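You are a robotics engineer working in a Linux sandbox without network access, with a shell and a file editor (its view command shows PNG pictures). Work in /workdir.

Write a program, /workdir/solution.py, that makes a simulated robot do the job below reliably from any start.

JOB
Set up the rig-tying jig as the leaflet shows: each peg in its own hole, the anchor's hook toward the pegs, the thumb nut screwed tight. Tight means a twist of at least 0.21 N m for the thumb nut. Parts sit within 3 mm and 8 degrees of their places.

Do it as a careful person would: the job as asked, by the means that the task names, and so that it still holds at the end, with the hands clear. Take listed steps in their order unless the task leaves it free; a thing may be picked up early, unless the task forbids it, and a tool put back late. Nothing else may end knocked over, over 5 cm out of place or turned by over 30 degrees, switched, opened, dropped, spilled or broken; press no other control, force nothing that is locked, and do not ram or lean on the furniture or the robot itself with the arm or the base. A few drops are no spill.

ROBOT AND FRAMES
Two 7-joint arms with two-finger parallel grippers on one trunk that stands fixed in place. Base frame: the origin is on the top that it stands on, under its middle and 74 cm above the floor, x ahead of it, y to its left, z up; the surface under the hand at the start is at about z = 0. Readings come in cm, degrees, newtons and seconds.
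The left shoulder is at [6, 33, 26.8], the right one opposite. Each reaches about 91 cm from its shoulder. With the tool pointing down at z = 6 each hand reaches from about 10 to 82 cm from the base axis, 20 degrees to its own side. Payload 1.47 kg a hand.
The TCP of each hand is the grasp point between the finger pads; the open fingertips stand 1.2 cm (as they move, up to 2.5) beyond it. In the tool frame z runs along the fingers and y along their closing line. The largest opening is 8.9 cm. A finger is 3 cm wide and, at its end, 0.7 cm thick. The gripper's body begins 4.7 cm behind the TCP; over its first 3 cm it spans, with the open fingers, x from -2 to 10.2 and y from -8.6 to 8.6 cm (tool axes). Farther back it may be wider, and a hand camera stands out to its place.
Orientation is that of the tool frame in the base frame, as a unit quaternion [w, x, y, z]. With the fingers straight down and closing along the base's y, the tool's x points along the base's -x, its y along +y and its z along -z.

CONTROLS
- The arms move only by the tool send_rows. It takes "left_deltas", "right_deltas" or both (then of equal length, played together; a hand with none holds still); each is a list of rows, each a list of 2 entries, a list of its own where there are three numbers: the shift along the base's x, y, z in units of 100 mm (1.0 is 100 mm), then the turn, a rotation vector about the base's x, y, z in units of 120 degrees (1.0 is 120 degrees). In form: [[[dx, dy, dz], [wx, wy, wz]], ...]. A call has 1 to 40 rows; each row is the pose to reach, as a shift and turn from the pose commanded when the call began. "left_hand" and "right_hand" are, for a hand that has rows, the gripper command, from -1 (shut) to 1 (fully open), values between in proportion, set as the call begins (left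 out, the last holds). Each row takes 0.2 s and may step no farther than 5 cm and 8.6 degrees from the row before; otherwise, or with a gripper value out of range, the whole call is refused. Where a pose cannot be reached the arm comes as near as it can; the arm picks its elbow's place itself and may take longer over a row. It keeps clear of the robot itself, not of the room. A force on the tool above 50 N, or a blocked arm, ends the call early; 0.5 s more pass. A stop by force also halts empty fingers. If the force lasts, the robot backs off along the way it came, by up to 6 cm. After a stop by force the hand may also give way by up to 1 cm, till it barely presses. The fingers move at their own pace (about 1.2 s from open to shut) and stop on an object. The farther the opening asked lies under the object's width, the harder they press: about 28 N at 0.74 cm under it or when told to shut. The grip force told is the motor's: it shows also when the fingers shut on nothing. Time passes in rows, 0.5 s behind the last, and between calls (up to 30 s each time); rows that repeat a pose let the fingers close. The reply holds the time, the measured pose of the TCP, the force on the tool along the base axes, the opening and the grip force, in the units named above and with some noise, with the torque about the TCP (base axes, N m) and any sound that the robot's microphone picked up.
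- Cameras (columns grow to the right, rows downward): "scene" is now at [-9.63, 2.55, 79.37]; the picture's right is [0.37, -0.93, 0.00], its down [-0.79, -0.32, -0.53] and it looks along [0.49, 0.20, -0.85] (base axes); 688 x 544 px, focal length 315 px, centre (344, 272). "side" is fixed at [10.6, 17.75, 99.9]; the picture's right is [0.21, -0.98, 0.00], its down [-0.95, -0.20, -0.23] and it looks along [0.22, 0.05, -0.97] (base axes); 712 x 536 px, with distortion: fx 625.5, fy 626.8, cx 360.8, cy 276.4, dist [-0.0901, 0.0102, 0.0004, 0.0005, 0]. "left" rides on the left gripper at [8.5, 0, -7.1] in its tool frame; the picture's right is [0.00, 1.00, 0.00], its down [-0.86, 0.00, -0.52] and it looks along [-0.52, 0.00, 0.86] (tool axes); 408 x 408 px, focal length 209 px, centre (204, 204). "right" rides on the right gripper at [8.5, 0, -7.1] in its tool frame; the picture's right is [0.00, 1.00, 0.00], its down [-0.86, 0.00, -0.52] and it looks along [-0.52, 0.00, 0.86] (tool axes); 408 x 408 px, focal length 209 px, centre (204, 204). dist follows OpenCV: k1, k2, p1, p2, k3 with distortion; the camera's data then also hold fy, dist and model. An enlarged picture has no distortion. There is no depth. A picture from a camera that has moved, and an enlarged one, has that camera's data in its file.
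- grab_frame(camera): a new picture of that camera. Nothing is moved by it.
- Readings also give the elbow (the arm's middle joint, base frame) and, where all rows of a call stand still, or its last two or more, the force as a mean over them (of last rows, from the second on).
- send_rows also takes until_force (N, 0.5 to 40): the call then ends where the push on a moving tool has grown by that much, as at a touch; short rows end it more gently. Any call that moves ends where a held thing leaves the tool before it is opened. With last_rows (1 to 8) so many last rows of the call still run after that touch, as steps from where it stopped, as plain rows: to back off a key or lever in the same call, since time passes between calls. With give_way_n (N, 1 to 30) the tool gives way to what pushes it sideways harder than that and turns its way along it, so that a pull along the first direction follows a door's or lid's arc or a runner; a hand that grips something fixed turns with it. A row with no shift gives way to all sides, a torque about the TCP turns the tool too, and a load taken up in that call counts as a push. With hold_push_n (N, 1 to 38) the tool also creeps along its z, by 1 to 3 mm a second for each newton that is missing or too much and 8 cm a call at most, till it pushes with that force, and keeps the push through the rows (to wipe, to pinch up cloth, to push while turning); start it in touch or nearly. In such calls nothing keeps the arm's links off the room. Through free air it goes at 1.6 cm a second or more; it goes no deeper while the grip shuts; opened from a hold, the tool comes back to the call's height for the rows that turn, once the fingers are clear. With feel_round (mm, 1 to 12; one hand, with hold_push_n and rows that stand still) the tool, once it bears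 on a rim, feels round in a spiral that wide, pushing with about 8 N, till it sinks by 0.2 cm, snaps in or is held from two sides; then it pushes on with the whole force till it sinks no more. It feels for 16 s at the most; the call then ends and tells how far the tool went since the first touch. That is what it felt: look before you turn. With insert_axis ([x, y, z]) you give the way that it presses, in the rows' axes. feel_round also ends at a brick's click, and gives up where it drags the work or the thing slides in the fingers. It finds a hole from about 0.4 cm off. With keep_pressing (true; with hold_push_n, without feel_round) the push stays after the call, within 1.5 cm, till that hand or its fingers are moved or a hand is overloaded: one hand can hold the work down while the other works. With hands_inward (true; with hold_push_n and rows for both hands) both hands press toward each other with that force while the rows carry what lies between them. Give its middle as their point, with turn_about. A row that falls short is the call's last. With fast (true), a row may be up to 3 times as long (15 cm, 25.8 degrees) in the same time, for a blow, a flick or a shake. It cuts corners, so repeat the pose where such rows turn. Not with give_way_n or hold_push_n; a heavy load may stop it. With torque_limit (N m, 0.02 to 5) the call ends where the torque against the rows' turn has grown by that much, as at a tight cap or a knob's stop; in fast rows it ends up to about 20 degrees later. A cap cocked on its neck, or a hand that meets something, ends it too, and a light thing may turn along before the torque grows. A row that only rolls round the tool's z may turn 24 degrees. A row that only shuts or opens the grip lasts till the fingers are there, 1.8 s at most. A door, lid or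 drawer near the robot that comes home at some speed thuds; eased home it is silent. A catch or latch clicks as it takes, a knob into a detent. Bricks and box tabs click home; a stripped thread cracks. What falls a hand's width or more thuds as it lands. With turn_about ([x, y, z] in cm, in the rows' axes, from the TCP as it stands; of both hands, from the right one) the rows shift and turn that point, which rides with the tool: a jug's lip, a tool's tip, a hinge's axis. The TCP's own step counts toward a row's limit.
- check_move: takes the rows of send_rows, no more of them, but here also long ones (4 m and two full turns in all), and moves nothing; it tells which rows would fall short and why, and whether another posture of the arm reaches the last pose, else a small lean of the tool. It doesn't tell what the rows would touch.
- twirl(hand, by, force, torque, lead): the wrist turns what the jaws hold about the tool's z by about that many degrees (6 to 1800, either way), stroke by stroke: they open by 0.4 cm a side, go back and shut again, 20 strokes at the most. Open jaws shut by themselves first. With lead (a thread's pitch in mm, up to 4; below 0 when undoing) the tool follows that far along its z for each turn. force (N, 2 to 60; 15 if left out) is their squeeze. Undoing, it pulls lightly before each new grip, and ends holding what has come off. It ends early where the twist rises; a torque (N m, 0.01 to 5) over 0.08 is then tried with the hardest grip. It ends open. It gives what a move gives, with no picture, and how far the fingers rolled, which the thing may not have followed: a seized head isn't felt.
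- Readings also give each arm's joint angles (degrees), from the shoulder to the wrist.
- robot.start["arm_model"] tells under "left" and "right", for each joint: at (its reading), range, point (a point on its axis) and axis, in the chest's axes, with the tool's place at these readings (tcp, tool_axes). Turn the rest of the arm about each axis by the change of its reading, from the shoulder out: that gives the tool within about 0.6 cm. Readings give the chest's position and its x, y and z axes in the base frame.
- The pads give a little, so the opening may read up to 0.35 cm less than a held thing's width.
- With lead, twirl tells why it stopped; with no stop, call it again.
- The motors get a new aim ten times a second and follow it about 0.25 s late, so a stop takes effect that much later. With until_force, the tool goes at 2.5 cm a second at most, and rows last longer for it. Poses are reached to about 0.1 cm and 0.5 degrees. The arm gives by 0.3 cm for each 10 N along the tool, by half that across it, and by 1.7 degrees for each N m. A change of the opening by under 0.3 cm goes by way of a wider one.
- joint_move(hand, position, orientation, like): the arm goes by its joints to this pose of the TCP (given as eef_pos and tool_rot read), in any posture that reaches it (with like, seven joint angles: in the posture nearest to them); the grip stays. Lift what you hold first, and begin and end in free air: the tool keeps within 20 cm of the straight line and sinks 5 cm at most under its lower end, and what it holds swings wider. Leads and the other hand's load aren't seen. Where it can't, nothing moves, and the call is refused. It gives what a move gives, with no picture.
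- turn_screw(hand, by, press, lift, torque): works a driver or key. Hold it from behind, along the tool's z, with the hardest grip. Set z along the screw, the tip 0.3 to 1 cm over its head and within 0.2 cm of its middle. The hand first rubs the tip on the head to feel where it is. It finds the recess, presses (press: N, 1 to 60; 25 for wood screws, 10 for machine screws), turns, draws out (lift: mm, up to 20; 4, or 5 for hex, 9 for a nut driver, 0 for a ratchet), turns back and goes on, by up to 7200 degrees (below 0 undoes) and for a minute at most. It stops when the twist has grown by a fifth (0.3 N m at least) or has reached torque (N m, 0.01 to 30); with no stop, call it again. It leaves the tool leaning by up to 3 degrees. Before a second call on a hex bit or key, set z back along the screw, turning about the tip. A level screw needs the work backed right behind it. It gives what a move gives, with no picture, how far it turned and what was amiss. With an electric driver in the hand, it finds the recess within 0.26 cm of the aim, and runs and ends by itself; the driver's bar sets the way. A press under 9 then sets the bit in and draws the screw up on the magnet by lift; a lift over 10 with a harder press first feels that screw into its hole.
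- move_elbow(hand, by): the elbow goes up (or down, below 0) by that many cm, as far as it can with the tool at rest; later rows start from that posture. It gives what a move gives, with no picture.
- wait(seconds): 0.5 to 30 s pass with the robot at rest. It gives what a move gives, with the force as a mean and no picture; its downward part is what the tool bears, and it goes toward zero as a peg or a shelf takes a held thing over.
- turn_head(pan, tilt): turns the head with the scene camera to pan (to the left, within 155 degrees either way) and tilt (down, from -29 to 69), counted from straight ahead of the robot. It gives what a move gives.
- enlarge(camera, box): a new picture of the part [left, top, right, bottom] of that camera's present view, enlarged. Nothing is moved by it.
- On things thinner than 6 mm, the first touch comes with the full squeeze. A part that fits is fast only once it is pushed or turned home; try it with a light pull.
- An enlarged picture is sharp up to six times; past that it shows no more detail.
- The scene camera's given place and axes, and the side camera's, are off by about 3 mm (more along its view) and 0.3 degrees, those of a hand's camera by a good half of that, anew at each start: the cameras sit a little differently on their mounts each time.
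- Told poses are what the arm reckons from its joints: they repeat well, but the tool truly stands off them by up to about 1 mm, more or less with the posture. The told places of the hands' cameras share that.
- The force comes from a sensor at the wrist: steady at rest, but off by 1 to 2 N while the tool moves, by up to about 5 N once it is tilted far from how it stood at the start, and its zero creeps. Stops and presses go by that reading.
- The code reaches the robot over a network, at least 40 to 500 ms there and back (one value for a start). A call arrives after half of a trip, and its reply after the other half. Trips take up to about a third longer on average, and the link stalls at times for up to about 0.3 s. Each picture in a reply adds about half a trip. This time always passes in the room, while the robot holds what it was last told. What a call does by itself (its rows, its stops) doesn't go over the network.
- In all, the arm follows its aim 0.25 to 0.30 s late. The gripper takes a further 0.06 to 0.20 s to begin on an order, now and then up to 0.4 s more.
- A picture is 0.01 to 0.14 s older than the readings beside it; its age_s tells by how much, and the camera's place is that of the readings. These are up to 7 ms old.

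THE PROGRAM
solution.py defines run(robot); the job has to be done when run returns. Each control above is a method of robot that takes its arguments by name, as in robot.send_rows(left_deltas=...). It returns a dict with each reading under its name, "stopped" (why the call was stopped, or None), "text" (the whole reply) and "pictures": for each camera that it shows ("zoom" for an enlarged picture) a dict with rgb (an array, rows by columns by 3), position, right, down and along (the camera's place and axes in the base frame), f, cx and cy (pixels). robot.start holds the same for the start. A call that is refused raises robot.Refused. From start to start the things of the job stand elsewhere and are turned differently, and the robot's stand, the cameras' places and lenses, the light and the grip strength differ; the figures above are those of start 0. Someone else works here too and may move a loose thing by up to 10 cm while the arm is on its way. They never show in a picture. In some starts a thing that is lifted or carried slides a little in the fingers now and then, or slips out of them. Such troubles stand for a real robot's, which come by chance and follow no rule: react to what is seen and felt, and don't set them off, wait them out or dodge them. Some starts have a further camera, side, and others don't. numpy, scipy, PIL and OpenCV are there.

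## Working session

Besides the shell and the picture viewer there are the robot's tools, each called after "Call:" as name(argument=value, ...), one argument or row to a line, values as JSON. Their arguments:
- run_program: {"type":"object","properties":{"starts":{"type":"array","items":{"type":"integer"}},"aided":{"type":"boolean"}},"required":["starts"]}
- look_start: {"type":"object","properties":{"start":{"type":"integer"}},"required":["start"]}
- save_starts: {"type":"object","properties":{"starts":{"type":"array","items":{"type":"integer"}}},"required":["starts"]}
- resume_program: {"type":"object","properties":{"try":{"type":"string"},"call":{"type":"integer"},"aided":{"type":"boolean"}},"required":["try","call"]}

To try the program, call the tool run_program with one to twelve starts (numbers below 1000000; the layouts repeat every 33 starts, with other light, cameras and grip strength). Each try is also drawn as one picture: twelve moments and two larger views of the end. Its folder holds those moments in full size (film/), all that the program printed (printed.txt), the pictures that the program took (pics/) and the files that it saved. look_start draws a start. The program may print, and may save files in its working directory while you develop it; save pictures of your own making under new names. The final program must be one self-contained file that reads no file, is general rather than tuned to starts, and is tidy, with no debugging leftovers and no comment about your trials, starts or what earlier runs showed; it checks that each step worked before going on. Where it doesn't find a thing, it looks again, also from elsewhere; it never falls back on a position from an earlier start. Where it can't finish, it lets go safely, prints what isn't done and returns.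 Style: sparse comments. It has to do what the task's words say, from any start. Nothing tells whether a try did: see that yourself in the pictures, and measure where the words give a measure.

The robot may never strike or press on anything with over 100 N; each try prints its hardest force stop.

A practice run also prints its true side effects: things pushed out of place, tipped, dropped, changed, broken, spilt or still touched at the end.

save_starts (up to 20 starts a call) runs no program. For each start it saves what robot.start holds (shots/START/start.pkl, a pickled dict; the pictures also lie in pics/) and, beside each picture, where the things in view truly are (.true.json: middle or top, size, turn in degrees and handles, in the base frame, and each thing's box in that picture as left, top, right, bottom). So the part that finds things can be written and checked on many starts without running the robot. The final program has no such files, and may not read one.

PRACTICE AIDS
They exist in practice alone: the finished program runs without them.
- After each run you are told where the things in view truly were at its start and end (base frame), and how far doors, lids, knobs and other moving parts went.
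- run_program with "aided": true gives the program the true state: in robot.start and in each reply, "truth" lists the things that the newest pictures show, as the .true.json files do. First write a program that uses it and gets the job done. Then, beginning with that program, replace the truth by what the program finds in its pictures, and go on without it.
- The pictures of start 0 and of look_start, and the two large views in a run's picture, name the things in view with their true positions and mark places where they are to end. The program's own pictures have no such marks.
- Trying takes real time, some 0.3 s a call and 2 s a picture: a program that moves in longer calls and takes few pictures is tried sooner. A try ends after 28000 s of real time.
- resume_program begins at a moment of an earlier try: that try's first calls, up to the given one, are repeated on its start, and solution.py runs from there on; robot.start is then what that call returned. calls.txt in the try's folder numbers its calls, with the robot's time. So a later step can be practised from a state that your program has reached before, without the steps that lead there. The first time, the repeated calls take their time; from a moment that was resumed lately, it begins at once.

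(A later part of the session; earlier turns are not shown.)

```bash
cd /workdir && ls && wc -l src/*.py && cat src/a_base.py src/b_arm.py src/c_kit.py
```

```text
build.py
dbg.py
ds.py
fl.sh
k0.py
kl.py
km.py
m1.py
m2.py
meas.py
mont.py
p_data.py
p_lim.py
p_phys.py
pics
pl.py
probe_lib.py
runs
shots
sm.py
solution.py
src
start0
summ.py
t_arm.py
t_cal.py
t_dbg.py
t_dim.py
t_hand.py
t_lim.py
t_lim2.py
t_lim3.py
t_near.py
t_park.py
t_spot.py
t_why.py
t_why2.py
tile.py
v
vt.py
  151 src/a_base.py
  129 src/b_arm.py
  236 src/c_kit.py
  175 src/d_rig.py
  388 src/e_see.py
  143 src/f_plan.py
  229 src/g_eyes.py
  271 src/h_job.py
 1722 total
"""Sets up the rig-tying jig after its leaflet. Lengths in cm, angles in degrees, poses as 4x4 matrices."""
import copy
import itertools
from functools import cached_property
from types import SimpleNamespace

import cv2
import numpy as np
from numpy.lib.stride_tricks import sliding_window_view
from scipy.sparse import csr_matrix
from scipy.spatial.transform import Rotation

X, Y, Z = np.eye(3)
HANDS = ("left", "right")


class Trouble(Exception):
    """A step did not work out; it may be tried again."""


# ---------------------------------------------------------------- geometry

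def unit(v):
    return v / np.maximum(np.linalg.norm(v, axis=-1, keepdims=True), 1e-12)


def shift(x=0.0, y=0.0, z=0.0):
    pose = np.eye(4)
    pose[:3, 3] = x, y, z
    return pose


def turn(axis, angle, about=(0.0, 0.0, 0.0)):
    """Turn(s) about a line; angle may be an array."""
    a = np.radians(np.asarray(angle, float))[..., None, None]
    k = np.cross(np.eye(3), axis)
    rot = np.eye(3) + np.sin(a) * k + (1 - np.cos(a)) * (k @ k)
    pose = np.zeros(rot.shape[:-2] + (4, 4))
    pose[..., :3, :3], pose[..., :3, 3], pose[..., 3, 3] = rot, about - rot @ about, 1
    return pose


def frame(point, z, x):
    """The pose at point with this z axis and its x axis as near to x as can be."""
    z = unit(np.asarray(z, float))
    y = unit(np.cross(z, x))
    pose = np.eye(4)
    pose[:3] = np.column_stack([np.cross(y, z), y, z, point])
    return pose


def nudge(pose, step, about):
    """Shifts a pose by step[:3] and turns it about a point by the vector step[3:] (radians)."""
    move = np.eye(4)
    move[:3, :3] = Rotation.from_rotvec(step[3:6]).as_matrix()
    move[:3, 3] = about - move[:3, :3] @ about + step[:3]
    return move @ pose


def carry(pose, points):
    return np.asarray(points) @ np.swapaxes(pose[..., :3, :3], -1, -2) + (
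        pose[..., None, :3, 3] if np.ndim(points) > 1 else pose[..., :3, 3])


def inverse(pose):
    return np.linalg.inv(pose)


def angle_between(a, b):
    return np.degrees(np.arccos(np.clip(np.sum(unit(a) * unit(b), -1), -1, 1)))


def turn_between(a, b):
    return Rotation.from_matrix(b[:3, :3] @ a[:3, :3].T).as_rotvec(degrees=True)


def apart(a, b):
    """Distance and angle between two poses."""
    return np.array([np.linalg.norm(a[:3, 3] - b[:3, 3]), np.linalg.norm(turn_between(a, b))])


def heading(v):
    return np.degrees(np.arctan2(v[..., 1], v[..., 0]))


def wrap(angle, period=360.0):
    return (angle + period / 2) % period - period / 2


def balls(start, end, radius, count):
    return np.column_stack([np.linspace(start, end, count), np.full(count, radius)])


DOWN = turn(Y, 180)


def box(size, middle, paint=None):
    return SimpleNamespace(pose=shift(*middle), half=np.array(size) / 2, round=False, paint=paint)


def rod(radius, start, end, paint=None):
    """A cylinder between two points, or between two heights on the z axis."""
    start, end = (np.array(p, float) if np.ndim(p) else p * Z for p in (start, end))
    half = np.array([radius, radius, np.linalg.norm(end - start) / 2])
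    return SimpleNamespace(pose=frame((start + end) / 2, end - start, [1, 0.01, 0.01]), half=half, round=True, paint=paint)


def moved(solids, pose):
    return [SimpleNamespace(**{**vars(solid), "pose": pose @ solid.pose}) for solid in solids]


def distance(solid, points):
    """Signed distance from a solid."""
    local = (points - solid.pose[:3, 3]) @ solid.pose[:3, :3]
    if solid.round:
        out = np.stack([np.hypot(local[..., 0], local[..., 1]), np.abs(local[..., 2])], -1) - solid.half[1:]
    else:
        out = np.abs(local) - solid.half
    return np.linalg.norm(np.maximum(out, 0), axis=-1) + np.minimum(out.max(-1), 0)


def solid_gap(group, solids, enough=3.0):
    """Least gap between each set of balls (..., n, 4) and the solids, told up to enough."""
    flat = group.reshape(-1, 4)
    gap = np.full(len(flat), enough)
    for solid in solids:
        extent = np.abs(solid.pose[:3, :3]) @ solid.half + enough
        near = np.flatnonzero(flat[:, 2] - flat[:, 3] < solid.pose[2, 3] + extent[2])
        near = near[(np.abs(flat[near, :2] - solid.pose[:2, 3]) < extent[:2] + flat[near, 3:]).all(1)]
        gap[near] = np.minimum(gap[near], distance(solid, flat[near, :3]) - flat[near, 3])
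    return gap.reshape(group.shape[:-1]).min(-1)


def hidden(points, eye, solids, skin=0.02):
    """Which points lie in or behind a solid, seen from eye (one place, or one for each point)."""
    covered = np.zeros(points.shape[:-1], bool)
    for solid in solids:
        start = (points - solid.pose[:3, 3]) @ solid.pose[:3, :3]
        way = (eye - points) @ solid.pose[:3, :3] + 1e-9
        half = solid.half - skin
        first, second = (-half - start) / way, (half - start) / way
        enter, leave = np.minimum(first, second), np.maximum(first, second)
        if solid.round:
            a = np.sum(way[..., :2] ** 2, -1)
            b = np.sum(way[..., :2] * start[..., :2], -1) / a
            root = np.sqrt(np.maximum(b * b - (np.sum(start[..., :2] ** 2, -1) - half[0] ** 2) / a, 0))
            enter[..., 0], leave[..., 0] = -b - root, -b + root
        covered |= np.maximum(enter.max(-1), 0) < np.minimum(leave.min(-1), 1)
    return covered


# ---------------------------------------------------------------- the robot's body

HOME = np.array([0.0, 0, 0, 90, 0, 90, 0])
# Balls (x, y, z, radius) round the right arm's links in the posture HOME, from its shoulder.
LINK_BALLS = (
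    np.array([[0, 0, -26.8, 6.4], [0, 0, -23, 5.7], [0, 0, -19, 5.2], [0, 0, -15.5, 4.8], [0, 0, -12, 4.5]]),
    np.vstack([balls([0, -1, -8], [0, -2.5, 0], 4.8, 3), [[0, 2.5, 0, 4.8]]]),
    np.vstack([balls([0, 5, 0], [0, 8.5, 0], 4.9, 2), balls([0, 8.5, 4], [0, 8.5, 12], 4.7, 3),
               balls([0, 5, 12.5], [0, 0, 12.5], 4.8, 2), [[0, 0, 17, 4.7]]]),
    np.vstack([balls([0.5, 0.5, 21.5], [5.2, 3, 29.3], 4.6, 3), [[5.2, -1.5, 29.3, 4.5]]]),
    np.vstack([balls([5.2, -6.5, 29.3], [13, -7, 37], 4.4, 3), balls([14.5, -3, 37], [16, 1.5, 37], 4.5, 2),
               [[22, 0, 37, 4.3]]]),
    np.vstack([balls([26, 0, 37], [29, 0, 37], 4.3, 2), balls([31, -5, 37], [39.5, -7, 37], 3.6, 3)]),
    np.vstack([[[39.5, -1, 37, 3.9], [43, 0, 37, 4.3]], balls([47.1, 0, 38.5], [47.1, 0, 32], 4.1, 3)]),
)
MAST = np.vstack([[[0, 0, 0, 5.2], [0, 0, 4, 4.5], [4, 0, 9, 3.2]], balls([-1, 0, 9], [-8, 0, 75], 3.0, 18)])
# Coarse balls round the hand, in the tool frame.
HAND_BALLS = np.vstack([
    [[0, 0, -16.5, 4.1], [8.9, 0, -8.2, 2.4], [5.5, 0, -10.5, 1.5], [-4.5, 0, -10, 2.7]],
    balls([0, -2, -12.5], [0, 2, -12.5], 3.8, 2), balls([0, -2.8, -7.8], [0, 2.8, -7.8], 3.6, 3),
    balls([0, -5.8, -5], [0, 5.8, -5], 1.7, 2), balls([0, -2.6, -2.5], [0, 2.6, -2.5], 2.0, 2),
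    balls([0, -1.6, 0.9], [0, 1.6, 0.9], 1.9, 2)])
FULL_OPENING = 8.9
LENS = np.array([8.5, 0.0, -7.1])
LENS_AXES = np.array([[0, 1, 0], [-0.856, 0, -0.517], [-0.517, 0, 0.856]])


def finger_tip(opening):
    """How far the fingertips stand beyond the TCP; the fingers swing on links 5.5 cm long."""
    return np.sqrt(5.5 ** 2 - (opening / 2 - 0.85) ** 2) - 2.96


def hand_points(opening):
    """Fine balls round the hand at this opening, in the tool frame; the fingers' come first."""
    tip, inner = finger_tip(opening), opening / 2
    finger = [[x, inner + 0.35, tip - z, 0.35] for x in np.linspace(-1.25, 1.25, 5) for z in (0.35, 1, 1.8, 2.7, 3.6)]
    finger += [[x, inner + 0.9, tip - z, 0.45] for x in (-0.4, 0.4) for z in (1.2, 2, 3, 4)]
    finger += [[x, inner + 1.1, tip - 4.6, 0.7] for x in (-0.8, 0.8)]
    finger += [[0, inner + 1.1 + y, tip - 4.6 - z, 0.9] for y, z in ((1, 1), (2.2, 2), (3.3, 2.8))]
    finger = np.array(finger)
    body = [[x, y, -5.9, 1.2] for x in (-1.5, 1.5) for y in np.linspace(-4.2, 4.2, 5)]
    body += [[x, y, z, 0.5] for x, z in ((7.6, -7.9), (9.4, -7.2), (10.2, -8.6)) for y in (-0.9, 0.9)]
    body += [[-5.2, y, z, 0.5] for y in (-1.4, 1.4) for z in (-8.7, -11.4)]
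    return np.vstack([finger, finger * [1, -1, 1, 1], body, HAND_BALLS[[0, 2, 4, 5, 6, 7, 8]]])


def ball_gap(a, b):
    """Least gap between the sets of balls a (..., n, 4) and b (..., m, 4)."""
    apart = np.linalg.norm(a[..., :, None, :3] - b[..., None, :, :3], axis=-1)
    return (apart - a[..., :, None, 3] - b[..., None, :, 3]).min((-1, -2))


def carry_balls(pose, group):
    centres = carry(pose, group[:, :3])
    return np.concatenate([centres, np.broadcast_to(group[:, 3:], centres.shape[:-1] + (1,))], -1)


class Arm:
    """Kinematics and shape of one arm."""

    def __init__(self, start, hand):
        model = start["arm_model"][hand]
        self.range = np.array(model["range"])
        self.axis = unit(np.array(model["axis"]))
        self.point = np.array(model["point"]) + start["chest position"]
        tool = frame(np.add(model["tcp"], start["chest position"]), model["tool_axes"][2], model["tool_axes"][0])
        links = self.links(2 * HOME - model["at"])
        self.axis = np.array([link[:3, :3] @ a for link, a in zip(links, self.axis)])
        self.point = np.array([carry(link, p) for link, p in zip(links, self.point)])
        self.tool = links[7] @ tool
        self.shoulder = self.point[1]
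        self.side = 1 if hand == "right" else -1
        self.shape = [group * [1, self.side, 1, 1] + np.append(self.shoulder, 0) for group in LINK_BALLS]
        self.shape.append(carry_balls(self.tool, HAND_BALLS))

    def links(self, joints):
        moved = [np.broadcast_to(np.eye(4), np.shape(joints)[:-1] + (4, 4))]
        for i in range(7):
            moved.append(moved[-1] @ turn(self.axis[i], joints[..., i] - HOME[i], self.point[i]))
        return moved

    def pose(self, joints):
        return self.links(joints)[7] @ self.tool

    def body(self, joints):
        return [carry_balls(link, group) for link, group in zip(self.links(joints), self.shape)]

    def slack(self, joints):
        return np.minimum(joints - self.range[:, 0], self.range[:, 1] - joints).min(-1)

    def postures(self, pose, rolls=np.arange(-168.0, 169, 6)):
        """All joint angles that give this tool pose, at these angles of the last joint."""
        sixth = pose @ inverse(self.tool) @ turn(self.axis[6], -rolls, self.point[6])
        wrist = carry(sixth, self.point[5]) - self.shoulder
        upper, fore = (self.point[3] - self.shoulder)[::2], (self.point[5] - self.point[3])[::2]
        a, b = np.linalg.norm(upper), np.linalg.norm(fore)
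        bend = (np.sum(wrist ** 2, -1) - a * a - b * b) / (2 * a * b)
        elbow = np.degrees(np.arccos(np.clip(bend, -1, 1)) - np.arccos(upper @ fore / a / b))
        fourth = turn(self.axis[3], elbow, self.point[3])
        reach, along = unit(carry(fourth, self.point[5]) - self.shoulder), unit(wrist)
        forearm = fourth[:, :3, :3] @ X
        c = np.sum(forearm * reach, -1)
        normal = unit(forearm - c[:, None] * reach)
        hinge = sixth[:, :3, :3] @ Y
        lean = np.sum(hinge * along, -1)
        first = unit(hinge - lean[:, None] * along)
        swivel = -c * lean / np.sqrt(np.maximum((1 - c * c) * (1 - lean * lean), 1e-12))
        valid = (np.abs(bend) < 1) & (np.abs(swivel) < 1)
        found = []
        for way, flip in itertools.product((1, -1), repeat=2):
            n = swivel[:, None] * first + way * np.sqrt(np.maximum(1 - swivel ** 2, 0))[:, None] * np.cross(along, first)
            third = np.stack([along, n, np.cross(along, n)], -1) @ np.stack([reach, normal, np.cross(reach, normal)], -2)
            rest = np.swapaxes(third @ fourth[:, :3, :3], 1, 2) @ sixth[:, :3, :3]
            joints = np.degrees(np.column_stack([
                self.side * np.arctan2(flip * third[:, 1, 2], flip * third[:, 0, 2]),
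                flip * np.arccos(np.clip(third[:, 2, 2], -1, 1)),
                self.side * np.arctan2(flip * third[:, 2, 1], -flip * third[:, 2, 0]), np.radians(elbow),
                self.side * np.arctan2(rest[:, 2, 1], rest[:, 1, 1]), np.arctan2(rest[:, 0, 2], rest[:, 0, 0]),
                np.radians(rolls)])) + HOME * [1, 1, 1, 1, 1, 1, 0]
            joints[:, 5] = wrap(joints[:, 5])
            found.append(joints[valid & (self.slack(joints) > 0)])
        return np.vstack(found)

    def own_gap(self, body):
        trunk = np.concatenate(body[:3], -2)
        gaps = [ball_gap(np.concatenate(body[5:], -2), trunk), ball_gap(np.concatenate(body[6:], -2), body[3]),
                ball_gap(body[7], body[4]), ball_gap(np.concatenate(body[3:5], -2), np.concatenate(body[:2], -2)),
                ball_gap(body[7][..., 1:, :], body[5]) + 1.5, ball_gap(body[2][..., 2:, :], body[0]) + 1.5]
        return np.min(gaps, 0)


# ---------------------------------------------------------------- the kit

# The jig's frame lies on the table under the plate's middle; x runs from the anchor to the spindle.
MAT_TOP, PLATE_TOP, SPINDLE_TOP, TENON = 1.2, 3.2, 7.2, 1.2
ANCHOR_X, GUIDE_X, SPINDLE_X = -15.8, 9.6, 14.6
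HOLES = [(x, y) for y in (2.8, -2.8) for x in -12.0 + 3.6 * np.arange(6)]
THREAD_LEAD, TIGHT = 1.25, 0.21
BOARD = box((68, 32, MAT_TOP), (0, 5, MAT_TOP / 2))
PLATE = box((36, 11.6, PLATE_TOP - MAT_TOP), (0, 0, (PLATE_TOP + MAT_TOP) / 2))
SPINDLE = rod(0.4, (SPINDLE_X, 0, PLATE_TOP), (SPINDLE_X, 0, SPINDLE_TOP))
RACK = box((9.8, 15.2, 1.4), (-26.1, -0.5, 1.9))
STANDS = [rod(1.1, (7, 12, MAT_TOP), (7, 12, 2.1)), rod(1.5, (23.5, -5.5, MAT_TOP), (23.5, -5.5, 2.1))]
SUPPORTS = [box((400, 400, 10), (0, 0, -5)), BOARD, PLATE, RACK, *STANDS,
            box((3.6, 3.6, 1.4), (-7, 12, 1.9)), box((3.6, 3.6, 1.4), (-13.5, 12, 1.9)),
            box((37.6, 13.2, 0.6), (0, 0, 1.5))]
SPARE_PEG = rod(0.9, (-29, -0.5, 2.6), (-29, -0.5, 5.9))
LEAFLET = moved([box((50, 20, 36), (0, 10, 18))], shift(0, 22, 0) @ turn(X, -32))[0]
WALL = box((400, 10, 200), (0, 46, 100))
UPRIGHT, OVER = np.eye(4), turn(Y, 180)
ON_BACK, ON_SIDES = turn(Y, -90), [turn(X, 90), turn(X, -90)]


def rims(solid, spacing):
    """Points along a solid's sharp edges, each with its piece of edge as a vector."""
    if solid.round:
        count = int(np.clip(2 * np.pi * solid.half[0] / spacing, 12, 48)) // 4 * 4
        ring = turn(Z, np.arange(count) * 360 / count)[:, :3]
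        points = np.vstack([(ring[..., 0] + end * Z) * solid.half for end in (-1, 1)])
        pieces = np.vstack([ring[..., 1]] * 2) * 2 * np.pi * solid.half[0] / count
    else:
        points, pieces = [], []
        for axis, a, b in itertools.product(range(3), (-1, 1), (-1, 1)):
            count = int(np.clip(2 * solid.half[axis] / spacing, 2, 60))
            points += [np.roll([t, a, b], axis) * solid.half for t in (np.arange(count) + 0.5) * 2 / count - 1]
            pieces += [np.eye(3)[axis] * 2 * solid.half[axis] / count] * count
    return carry(solid.pose, points), np.array(pieces) @ solid.pose[:3, :3].T


def skin(solid, spacing=0.35):
    """Points spread over a solid's surface, each with its piece of surface as a normal vector."""
    counts = np.ceil(2 * solid.half / spacing).astype(int)
    cell = 2 * solid.half / counts
    lines = [(np.arange(count) + 0.5) * step - half for count, step, half in zip(counts, cell, solid.half)]
    points, normals = [], []
    for axis, side in itertools.product([2] if solid.round else range(3), (-1, 1)):
        face = np.array(list(itertools.product(*[[side * solid.half[i]] if i == axis else lines[i] for i in range(3)])))
        face = face[np.hypot(face[:, 0], face[:, 1]) < (solid.half[0] - 0.04 if solid.round else np.inf)]
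        points.append(face)
        normals.append(np.tile(side * np.eye(3)[axis] * cell.prod() / cell[axis], (len(face), 1)))
    if solid.round:
        ring = turn(Z, np.linspace(0, 360, 3 * counts[0], endpoint=False))[:, :3, 0]
        points += [ring * solid.half + z * Z for z in lines[2]]
        normals += [ring * 2 * np.pi * solid.half[0] / len(ring) * cell[2]] * counts[2]
    return carry(solid.pose, np.vstack(points)), np.vstack(normals) @ solid.pose[:3, :3].T


class Shape:
    """The edges and painted faces of a set of solids; a later solid paints over an earlier one."""

    def __init__(self, solids, spacing=0.25):
        self.solids = solids
        self.edge, pieces = map(np.vstack, zip(*[rims(solid, spacing) for solid in solids]))
        self.height = self.edge[:, 2].max()
        self.middle = Z * self.height / 2
        self.radius = np.linalg.norm(self.edge - self.middle, axis=1).max()
        cores = []
        for solid in solids:
            count = int(np.round(2 * solid.half[2] / spacing)) * solid.round
            for share, side in itertools.product((np.arange(count) + 0.5) * 2 / max(count, 1) - 1, (-1, 1)):
                way = solid.pose[:3, 2] * solid.half[2]
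                cores.append([*(solid.pose[:3, 3] + share * way), *(2 * way / count), side * solid.half[0]])
        self.cores = np.array(cores).reshape(-1, 7)
        self.pieces = np.vstack([pieces, self.cores[:, 3:6]])
        self.faces = {}
        for i, solid in enumerate(solids):
            if solid.paint:
                face = np.hstack(skin(solid))
                for later in solids[i + 1:]:
                    face = face[distance(later, face[:, :3]) > 0.01]
                self.faces[solid.paint] = np.vstack([self.faces.get(solid.paint, face[:0]), face])

    def outline(self, poses, view, cover=()):
        """Edge points in the shape's frame, their pixels, the edges' normals there and their visible lengths."""
        eye = carry(inverse(poses), view.eye)[..., None, :]
        core, along, radius = self.cores[:, :3], unit(self.cores[:, 3:6]), self.cores[:, 6:]
        across = np.cross(along, eye - core)
        lean = np.clip(radius / np.maximum(np.linalg.norm(across, axis=-1, keepdims=True), 1e-6), -1, 1)
        flank = core + radius * (unit(across) * np.sqrt(1 - lean ** 2) + np.cross(unit(across), along) * lean)
        points = np.concatenate([np.broadcast_to(self.edge, flank.shape[:-2] + self.edge.shape), flank], -2)
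        placed = carry(poses, points)
        pixels = view.pixels(placed)
        way = view.pixels(carry(poses, points + self.pieces)) - pixels
        shown = view.shows(pixels) & ~hidden(points, eye, self.solids) & ~hidden(placed, view.eye, cover)
        length = np.linalg.norm(way, axis=-1) / view.scale(placed) * shown
        return points, pixels, unit(way[..., ::-1] * [1, -1]), length

    def patches(self, paint, poses, view, cover=()):
        """Pixels of the faces with this paint, and their visible areas; metal shows its colour only from above."""
        spots, normals = self.faces[paint][:, :3], self.faces[paint][:, 3:]
        eye = carry(inverse(poses), view.eye)[..., None, :]
        placed = carry(poses, spots)
        pixels = view.pixels(placed)
        area = np.maximum(np.sum(normals * unit(eye - spots), -1), 0) * view.shows(pixels)
        area *= ~hidden(np.broadcast_to(spots, placed.shape), eye, self.solids) & ~hidden(placed, view.eye, cover)
        if paint in ("steel", "brass"):
            area *= np.where(poses[..., 2, :3] @ unit(normals).T > 0.5, 1, 0.3 * (paint == "brass"))
        return pixels, area * np.clip(25 / np.linalg.norm(normals, axis=1).sum(), 1.5, 7)


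class Kind(Shape):
    """A kind of part. Its frame lies at its foot, with z up when it is fitted."""

    def __init__(self, name, solids, pinches, rests, turns=0, depth=1.0, squeeze=1.0):
        super().__init__(solids)
        self.name, self.rests, self.depth, self.squeeze = name, rests, depth, squeeze
        self.pinches = [(np.array(point, float), axis, width) for point, axis, width in pinches]
        self.round = turns == 0
        self.twins = turn(Z, np.arange(0, 360, 360 / (turns or 24)))
        self.flat = self.height < 0.4
        self.reversible = self.round and not any(rest is OVER for rest in rests)

    def lowest(self, poses):
        return (poses[..., 2, :3] @ self.edge.T).min(-1) + poses[..., 2, 3]

    def nearest(self, pose, other):
        """Of the poses that look like this one, the nearest to another."""
        if self.reversible and pose[:3, 2] @ other[:3, 2] < 0:
            pose = pose @ turn(Y, 180, self.middle)
        if self.round:
            return frame(pose[:3, 3], pose[:3, 2], np.cross(other[:3, 1], pose[:3, 2]) + 1e-6)
        return max(pose @ self.twins, key=lambda twin: np.sum(twin[:3, :3] * other[:3, :3]))


def peg(colour):
    solids = [rod(0.4, 0.15, 1.23, colour), rod(0.7, 1.23, 2.2, colour), rod(0.46, 2.38, 2.73, colour),
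              rod(0.7, 2.94, 4.46, colour), rod(0.28, 0, 0.15)]
    return Kind(f"{colour} peg", solids, [((0, 0, 3.7), Y, 1.4)], [UPRIGHT, ON_BACK, OVER], depth=1.5)


def washer(name, radius, thickness, paint):
    solids = [rod(radius, 0, thickness, paint), rod(0.53, 0, thickness)]
    return Kind(name, solids, [((0, 0, thickness / 2), Y, 2 * radius)], [UPRIGHT], depth=0.5, squeeze=0.45)


PEGS = {colour: peg(colour) for colour in ("red", "yellow", "blue")}
ANCHOR = Kind(
    "anchor",
    [box((1.35, 1.35, 1.24), (0, 0, 0.62)), box((1.96, 1.96, 3.04), (0, 0, 2.76), "steel"),
     rod(0.2, (1, 0, 2.55), (1.78, 0, 2.55), "brass"), rod(0.2, (1.78, 0, 2.57), (2.08, 0, 2.92), "brass"),
     rod(0.2, (2.1, 0, 2.92), (2.1, 0, 3.64), "brass")],
    [((0, 0, 3.2), Y, 2.0), ((0, 0, 3.2), -Y, 2.0), ((0.65, 0, 3.25), X, 3.3), ((0.65, 0, 3.25), -X, 3.3)],
    [UPRIGHT, ON_BACK, *ON_SIDES, OVER], turns=1, depth=1.2)
GUIDE = Kind(
    "guide",
    [box((0.97, 0.97, 1.22), (0, 0, 0.61), "black"), box((1.56, 1.56, 2.38), (0, 0, 2.41), "black"),
     rod(0.74, (-0.2, 0, 4.33), (0.2, 0, 4.33), "white"), rod(0.41, (-0.2, 0, 4.33), (0.2, 0, 4.33))],
    [((0, 0, 2.8), Y, 1.6), ((0, 0, 2.8), X, 1.6)], [UPRIGHT, ON_BACK, ON_SIDES[0]], turns=2, depth=0.8)
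FELT = washer("felt pad", 2.0, 0.3, "red")
DISC = washer("brake disc", 1.6, 0.2, "steel")
SPOOL = Kind(
    "spool",
    [rod(2.7, 0, 0.2, "black"), rod(2.55, 0.2, 2.0), rod(2.7, 2.0, 2.2, "black"), rod(2.2, 0, 2.2, "green"),
     rod(0.9, 0, 2.2, "black"), rod(0.55, 0, 2.2)],
    [((0, 0, 1.1), Y, 5.4)], [UPRIGHT, ON_BACK], depth=1.2)
NUT = Kind(
    "thumb nut", [rod(0.7, 0, 0.5), rod(1.48, 0.5, 1.5, "brass"), rod(0.43, 0, 1.5)],
    [((0, 0, 1.0), Y, 3.0)], [UPRIGHT, ON_BACK, OVER], depth=0.8)
JIG = Shape([PLATE, SPINDLE, box((1.47, 1.47, 0.2), (ANCHOR_X, 0, PLATE_TOP - 0.1)),
             box((1.07, 1.07, 0.2), (GUIDE_X, 0, PLATE_TOP - 0.1)),
             *[rod(0.43, (x, y, PLATE_TOP - 0.1), (x, y, PLATE_TOP)) for x, y in HOLES]])


def seats(pegs):
    """The steps in the leaflet's order: what goes where, and at what height its foot meets the jig."""
    sunk = PLATE_TOP - TENON
    steps = [(ANCHOR, ANCHOR_X, 0, sunk), (GUIDE, GUIDE_X, 0, sunk)]
    steps += [(PEGS[colour], x, y, sunk) for (x, y), colour in sorted(pegs.items())]
    height = PLATE_TOP
    for kind in (FELT, SPOOL, DISC, NUT):
        steps.append((kind, SPINDLE_X, 0, height))
        height += kind.height
    return [SimpleNamespace(kind=kind, pose=shift(x, y, z), entry=PLATE_TOP if z == sunk else SPINDLE_TOP, filled=False)
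            for kind, x, y, z in steps]


class Bench:
    """Where the jig and the parts are believed to be."""

    def __init__(self):
        self.jig = None
        self.seats = []
        self.loose = []

    def missing(self, kind):
        """How many parts of a kind are neither fitted nor found."""
        return (sum(seat.kind is kind and not seat.filled for seat in self.seats)
                - sum(part.kind is kind for part in self.loose))

    def fitted(self):
        return [SimpleNamespace(kind=seat.kind, pose=self.jig @ seat.pose) for seat in self.seats if seat.filled]

    def forget(self, part):
        self.loose = [other for other in self.loose if other is not part]

    def supports(self):
        return moved(SUPPORTS, self.jig)

    def things(self, but=None):
        solids = moved([SPINDLE, SPARE_PEG, LEAFLET], self.jig)
        for part in self.loose + self.fitted():
            if part is not but:
                solids += moved([solid for solid in part.kind.solids if solid.half.max() > 0.3], part.pose)
        return solids

    def room(self):
        """What an arm on its way keeps clear of."""
        low = box((400, 400, 20), (0, 0, SPINDLE_TOP + 0.3 - 10))
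        if self.jig is None:
            return [low, box((40, 400, 28), (66, 0, 14))]
        return [low] + moved([LEAFLET, WALL], self.jig)

    def height(self, points):
        """Height of the surface under these points."""
        local = carry(inverse(self.jig), points)
        height = np.zeros(local.shape[:-1])
        for solid in SUPPORTS[1:-1]:
            level = np.concatenate([local[..., :2], np.full_like(local[..., :1], solid.pose[2, 3])], -1)
            height = np.maximum(height, (distance(solid, level) < 0) * (solid.pose[2, 3] + solid.half[2]))
        return height

    def within(self, points):
        """Which points lie where a loose part may be."""
        local = carry(inverse(self.jig), points)
        return (np.abs(local[..., 0]) < 60) & (local[..., 1] < 22.5) & (points[..., 0] > -5)
```

```bash
cd /workdir && cat src/d_rig.py src/f_plan.py
```

```text
# ---------------------------------------------------------------- moving

PARKED = np.array([70.0, -15, -160, 105, 0, 60, 0])
EASY = np.array([40.0, 0, 0, 100, 0, 75, 0])
TRAVEL_HEIGHT = 9.2


class Rig:
    """The robot with its newest readings; one hand works while the other is parked."""

    def __init__(self, robot, bench):
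        self.robot, self.bench, self.now = robot, bench, robot.start
        self.arms = {hand: Arm(robot.start, hand) for hand in HANDS}
        self.parked = {hand: np.vstack(arm.body(PARKED)) for hand, arm in self.arms.items()}
        self.load = {hand: np.zeros((0, 4)) for hand in HANDS}

    def call(self, name, **arguments):
        try:
            reply = getattr(self.robot, name)(**arguments)
        except self.robot.Refused as refusal:
            raise Trouble(f"{name} was refused ({refusal})") from None
        if "left_eef_pos" in reply:
            self.now = reply
        if "left the tool" in (reply.get("stopped") or ""):
            raise Trouble("a part slipped out of the fingers")
        return reply

    def pose(self, hand):
        pose = shift(*self.now[f"{hand}_eef_pos"])
        pose[:3, :3] = Rotation.from_quat(np.roll(self.now[f"{hand}_tool_rot"], -1)).as_matrix()
        return pose

    def joints(self, hand):
        return np.array(self.now[f"{hand}_joint angles"], float)

    def opening(self, hand):
        return self.now[f"{hand}_grip_width"]

    def squeezing(self, hand):
        return self.now[f"{hand}_finger_force"] > 2.5

    def rows(self, hand, pose, step):
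        here = self.pose(hand)
        way, spin = pose[:3, 3] - here[:3, 3], turn_between(here, pose)
        count = int(min(max(np.linalg.norm(way) / step, np.linalg.norm(spin) / 5) + 1, 38))
        return [[(way * share / 10).tolist(), (spin * share / 120).tolist()] for share in np.arange(1, count + 1) / count]

    def can_slide(self, hand, pose):
        return "short" not in self.call("check_move", **{f"{hand}_deltas": self.rows(hand, pose, 2.0)})["text"]

    def slide(self, hand, pose, step=2.0, **options):
        """Moves the tool in a straight line; tells whether it got there."""
        rows = self.rows(hand, pose, step)
        reply = self.call("send_rows", **{f"{hand}_deltas": rows + rows[-1:]}, **options)
        return not reply["stopped"] and np.linalg.norm(self.pose(hand)[:3, 3] - pose[:3, 3]) < 0.3

    def settle(self, hand, pose):
        for _ in range(4):
            if (apart(self.pose(hand), pose) > [0.05, 0.5]).any():
                self.slide(hand, pose, step=0.2)

    def stay(self, hand, rows=2, **options):
        return self.call("send_rows", **{f"{hand}_deltas": [[[0, 0, 0], [0, 0, 0]]] * rows}, **options)

    def set_opening(self, hand, width):
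        self.stay(hand, 1, **{f"{hand}_hand": float(np.clip(2 * width / FULL_OPENING - 1, -1, 1))})

    def hover(self, hand, pose, load=None):
        """The pose above this one from which the hand may travel."""
        group = carry_balls(pose, np.vstack([HAND_BALLS, self.load[hand] if load is None else load]))
        return shift(z=max(TRAVEL_HEIGHT - (group[:, 2] - group[:, 3]).min(), 0)) @ pose

    def rise(self, hand):
        here = self.pose(hand)
        above = self.hover(hand, here)
        if above[2, 3] > here[2, 3] + 0.3:
            self.slide(hand, above)

    def robot_gap(self, hand, body, other):
        moving = np.concatenate(body[2:], -2)
        return np.min([self.arms[hand].own_gap(body), ball_gap(moving, other), ball_gap(moving, MAST) + 2.5], 0)

    def posture(self, hand, pose, near, spread=None):
        """The best joint angles for a pose, with their cost; None where it can't be reached."""
        arm = self.arms[hand]
        found = arm.postures(pose)
        if spread:
            found = found[np.abs(found - near).max(1) < spread]
        cost = (np.abs(found - near) @ [3, 3, 3, 3, 2, 2, 1.5] + np.abs(found - EASY) @ [0, 0, 4, 0, 2, 0, 0]) / 1000
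        cost += np.maximum(25 - arm.slack(found), 0) ** 2 / 150 + np.maximum(25 - found[:, 3], 0) / 10
        order = np.argsort(cost)[:60]
        if len(order) == 0:
            return None
        found, cost = found[order], cost[order]
        body = arm.body(found)
        gap = self.robot_gap(hand, body, self.parked[other_hand(hand)])
        clear = solid_gap(np.concatenate(body[2:7], -2), self.bench.room())
        cost += np.maximum(5 - gap, 0) * 0.6 + np.maximum(3 - clear, 0) * 0.5 + np.where((gap < 1.5) | (clear < -1), np.inf, 0)
        best = cost.argmin()
        return SimpleNamespace(joints=found[best], cost=cost[best]) if cost[best] < np.inf else None

    def gaps(self, hand, joints):
        """Gaps to the robot and to the room at each of these postures."""
        arm, other = self.arms[hand], other_hand(hand)
        body = arm.body(joints)
        moving = np.concatenate(body[2:] + [carry_balls(arm.pose(joints), self.load[hand])], -2)
        return np.stack([self.robot_gap(hand, body, np.vstack(self.arms[other].body(self.joints(other)))),
                         solid_gap(moving, self.bench.room())], -1)

    def route(self, hand, goal):
        """Postures that lead to the goal by straight moves of the joints."""
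        start, arm = self.joints(hand), self.arms[hand]
        needed = np.minimum(self.gaps(hand, np.array([start, goal])).min(0) - 0.4, [3.0, 0.8])

        def free(a, b):
            return (self.gaps(hand, np.linspace(a, b, int(np.abs(a - b).max() / 6) + 3)) >= needed).all()

        if free(start, goal):
            return [goal]
        chance = np.random.default_rng(int(self.now["t"] * 10))
        for spread in (8, 15, 25, 40, 60):
            stops = start + chance.uniform(0.1, 0.9, (150, 1)) * (goal - start) + chance.normal(0, spread, (150, 7))
            stops = stops[(arm.slack(stops) > 8) & (self.gaps(hand, stops) > [3.5, 2.5]).all(1)]
            stops = stops[np.argsort(np.linalg.norm(stops - start, axis=1) + np.linalg.norm(stops - goal, axis=1))][:25]
            firsts, lasts = [], []
            for stop in stops:
                first, last = free(start, stop), free(stop, goal)
                if first and last:
                    return [stop, goal]
                firsts, lasts = firsts + [stop] * int(first), lasts + [stop] * int(last)
            for first, last in itertools.product(firsts[:5], lasts[:5]):
                if free(first, last):
                    return [first, last, goal]
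        raise Trouble(f"no way was found for the {hand} arm")

    def swing(self, hand, joints, pose=None):
        """One straight move of the joints, in pieces where the tool's path bends much."""
        path = self.arms[hand].pose(np.linspace(self.joints(hand), joints, 9))
        points = path[:, :3, 3]
        bend = np.linalg.norm(points - np.linspace(points[0], points[-1], 9), axis=1).max()
        if bend > 14 or points[:, 2].min() < points[[0, -1], 2].min() - 3.5:
            self.swing(hand, (self.joints(hand) + joints) / 2)
            return self.swing(hand, joints, pose)
        pose = path[-1] if pose is None else pose
        reply = self.call("joint_move", hand=hand, position=pose[:3, 3].tolist(), like=joints.tolist(),
                          orientation=np.roll(Rotation.from_matrix(pose[:3, :3]).as_quat(), 1).tolist())
        if np.linalg.norm(self.pose(hand)[:3, 3] - pose[:3, 3]) > 2:
            raise Trouble(f"the {hand} arm was held up ({reply['stopped']})")

    def travel(self, hand, joints, pose=None):
        self.rise(hand)
        *stops, goal = self.route(hand, joints)
        for stop in stops:
            self.swing(hand, stop)
        self.swing(hand, goal, pose)

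    def body(self):
        return np.vstack([MAST] + [group for hand, arm in self.arms.items() for group in arm.body(self.joints(hand))])

    def is_parked(self, hand):
        return np.abs(self.joints(hand) - PARKED).max() < 20

    def park(self, hand):
        if not self.is_parked(hand):
            self.travel(hand, PARKED)

    def go(self, hand, pose, joints):
        self.park(other_hand(hand))
        self.travel(hand, joints, pose)


def other_hand(hand):
    return HANDS[1 - HANDS.index(hand)]


# ---------------------------------------------------------------- planning grips

STEEPEST, PLAY = 66.0, 1.6


def tilt_of(poses):
    return angle_between(poses[..., :3, 2], -Z)


def load_of(kind, grip):
    return np.append(carry(grip, kind.middle), kind.radius)[None]


def grips(kind):
    """Ways to hold a part: its pose in the tool frame, the width held and a cost."""
    found = []
    pitches = (0, 180) if kind.flat else (0, 15, -15, 30, -30, 45, -45, 60, -60, 75, -75, 90, -90, 120, -120, 150, -150, 180)
    for (point, axis, width), pitch in itertools.product(kind.pinches, pitches):
        pinch = turn(Y, pitch) @ inverse(frame(point, -Z, np.cross(axis, -Z)))
        for aside, depth in itertools.product((0, 0.5, -0.5, 1.0, -1.0), (1.5, 1.2, 0.8, 0.5, 0.35, 0.15)):
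            if depth <= kind.depth and (depth > 0.3 or kind.flat) and not (aside and pitch % 180 == 0):
                inset = min(depth, 1.6 - abs(aside), kind.depth)
                cost = 2.5 * (1 - inset / kind.depth) + 0.3 * abs(aside) + 2.0 * (point[0] != 0)
                found.append((shift(aside, 0, finger_tip(width) - depth) @ pinch, width, cost))
    return found


class Planner:
    """Chooses the hand, the grip and the way a part is set down."""

    def __init__(self, rig, bench):
        self.rig, self.bench = rig, bench
        self.shunned = []

    def hand_costs(self, part, tools, width, sunk=0.0):
        """Cost of having the hand at these poses round the part; infinite where it would touch something."""
        tilt = tilt_of(tools)
        usable = (tilt < STEEPEST) & (np.abs(tools[:, 2, 1]) < 0.5)
        cost = np.where(usable, tilt / 25, np.inf)
        shut, wide = hand_points(width), hand_points(width + PLAY)
        if not usable.any():
            return cost
        group = carry_balls(shift(z=sunk) @ tools[usable], np.vstack([shut[:31], shut[38:69], wide]))
        under = solid_gap(group, self.bench.supports(), 0.5)
        beside = solid_gap(group, self.bench.things(part), 1.5)
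        cost[usable] += np.where((under > 0.06) & (beside > 0.1), 1.5 * (1.5 - beside) ** 2 + 2 * np.maximum(0.25 - under, 0), np.inf)
        return cost

    def is_clear(self, part, tool, width):
        return self.hand_costs(part, tool[None], width, sunk=0.06 + 0.15 * part.kind.flat)[0] < np.inf

    def reach(self, hand, tool, load, near):
        """The posture above a tool pose from which the hand can go straight down to it."""
        if any(h == hand and np.linalg.norm(p[:3, 3] - tool[:3, 3]) < 2 and np.linalg.norm(turn_between(p, tool)) < 20
               for h, p in self.shunned):
            return None
        above = self.rig.hover(hand, tool, load)
        high = self.rig.posture(hand, above, near)
        low = high and self.rig.posture(hand, tool, high.joints, spread=40)
        return low and SimpleNamespace(tool=tool, above=above, joints=high.joints, cost=(high.cost + low.cost) / 2)

    def placing(self, hand, part, grip, width, targets, near, costs=0.0):
        """The best of the targets for a part that is held so."""
        kind = part.kind
        tools = targets @ inverse(grip)
        cost = self.hand_costs(part, tools, width, sunk=0.6 * kind.flat) + costs
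        best = None
        for i in np.argsort(cost)[:30]:
            if cost[i] >= (best.cost if best else np.inf):
                break
            way = self.reach(hand, tools[i], load_of(kind, grip), near)
            if way and (not best or way.cost + cost[i] < best.cost):
                best = SimpleNamespace(**{**vars(way), "cost": way.cost + cost[i], "target": targets[i]})
        return best

    def picking(self, part, targets, costs=0.0, steepest=STEEPEST):
        """The best way to take a part so that it can be brought to one of the targets."""
        kind, options = part.kind, []
        poses = (frame(part.pose[:3, 3], part.pose[:3, 2], [0.01, 0, 1]) if kind.round else part.pose) @ kind.twins
        for number, (grip, width, cost) in enumerate(grips(kind)):
            tools, tilts = poses @ inverse(grip), tilt_of(targets @ inverse(grip))
            tools = tools[(np.abs(tools[:, 2, 1]) < 0.5) & (tilt_of(tools) < STEEPEST)]
            if tilts.min() < steepest and len(tools):
                least = (tilts / 25 + costs)[tilts < steepest].min()
                own = self.hand_costs(part, tools, width, sunk=0.15 * kind.flat) + cost + 4 * np.abs(tools[:, 2, 1])
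                for hand, (tool, price) in itertools.product(HANDS, zip(tools, own)):
                    options.append((price + least + 1.0 * self.rig.is_parked(hand), least, hand, number, grip, width, tool))
        best, places, tried = None, {}, 0
        for price, counted, hand, number, grip, width, tool in sorted(options, key=lambda option: option[0]):
            if price >= (best.cost if best else np.inf) or (best and tried > 60):
                break
            if places.get((hand, number), True) is None:
                continue
            tried += 1
            near = EASY if self.rig.is_parked(hand) else self.rig.joints(hand)
            way = self.reach(hand, tool, load_of(kind, grip), near)
            if not way:
                continue
            if (hand, number) not in places:
                places[hand, number] = self.placing(hand, part, grip, width, targets, way.joints, costs)
            place = places[hand, number]
            cost = price - counted + way.cost + (place.cost if place else np.inf)
            if cost < (best.cost if best else np.inf):
                best = SimpleNamespace(**{**vars(way), "cost": cost}, hand=hand, grip=grip, width=width, place=place)
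        return best

    def free_spots(self, part):
        """Open places on the mat that both hands reach."""
        grid = np.array(list(itertools.product(np.arange(-30.0, 31, 1.5), np.arange(-7.0, 18, 1.5), [MAT_TOP + 0.9])))
        spots = carry(self.bench.jig, grid)
        solids = self.bench.supports()[2:] + self.bench.things(part)
        room = np.min([distance(solid, spots) for solid in solids], 0)
        far = np.max([np.linalg.norm(spots - arm.shoulder, axis=1) for arm in self.rig.arms.values()], 0)
        merit = np.minimum(room, 7) - 0.3 * np.maximum(far - 66, 0) - 0.01 * far
        chosen = []
        while len(chosen) < 3 and (room > part.kind.radius + 0.5).any():
            chosen.append(spots[np.where(room > part.kind.radius + 0.5, merit, -np.inf).argmax()])
            room[np.linalg.norm(spots - chosen[-1], axis=1) < 8] = 0
        return chosen

    def stopovers(self, part):
        """Poses in which a part may be set down to be taken anew, and their costs."""
        kind, targets, costs = part.kind, [], []
        yaws = turn(Z, np.arange(0, 360, 15))
        standing = part.pose[2, 2] > 0.8
        for rest in [rest for rest in kind.rests if rest is not OVER]:
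            turns = yaws @ rest
            if rest is UPRIGHT:
                cost = np.full(len(turns), 0.0 if standing or kind not in PEGS.values() else 4.0)
            else:
                turns = np.vstack([turns, turns @ turn(Z, 180)]) if kind.round or kind is GUIDE else turns
                cost = 2 * np.maximum(turns[:, :3, 2] @ self.bench.jig[:3, 1], 0) + (0 if kind in PEGS.values() else 8 + 2 * (rest is not ON_BACK))
            for spot in self.free_spots(part):
                poses = turns.copy()
                poses[:, :3, 3] = spot - poses[:, :3, :3] @ kind.middle
                poses[:, 2, 3] += MAT_TOP - kind.lowest(poses)
                targets.append(poses)
                costs.append(cost)
        if not targets:
            raise Trouble("there is no free place on the mat")
        return np.vstack(targets), np.concatenate(costs)
```

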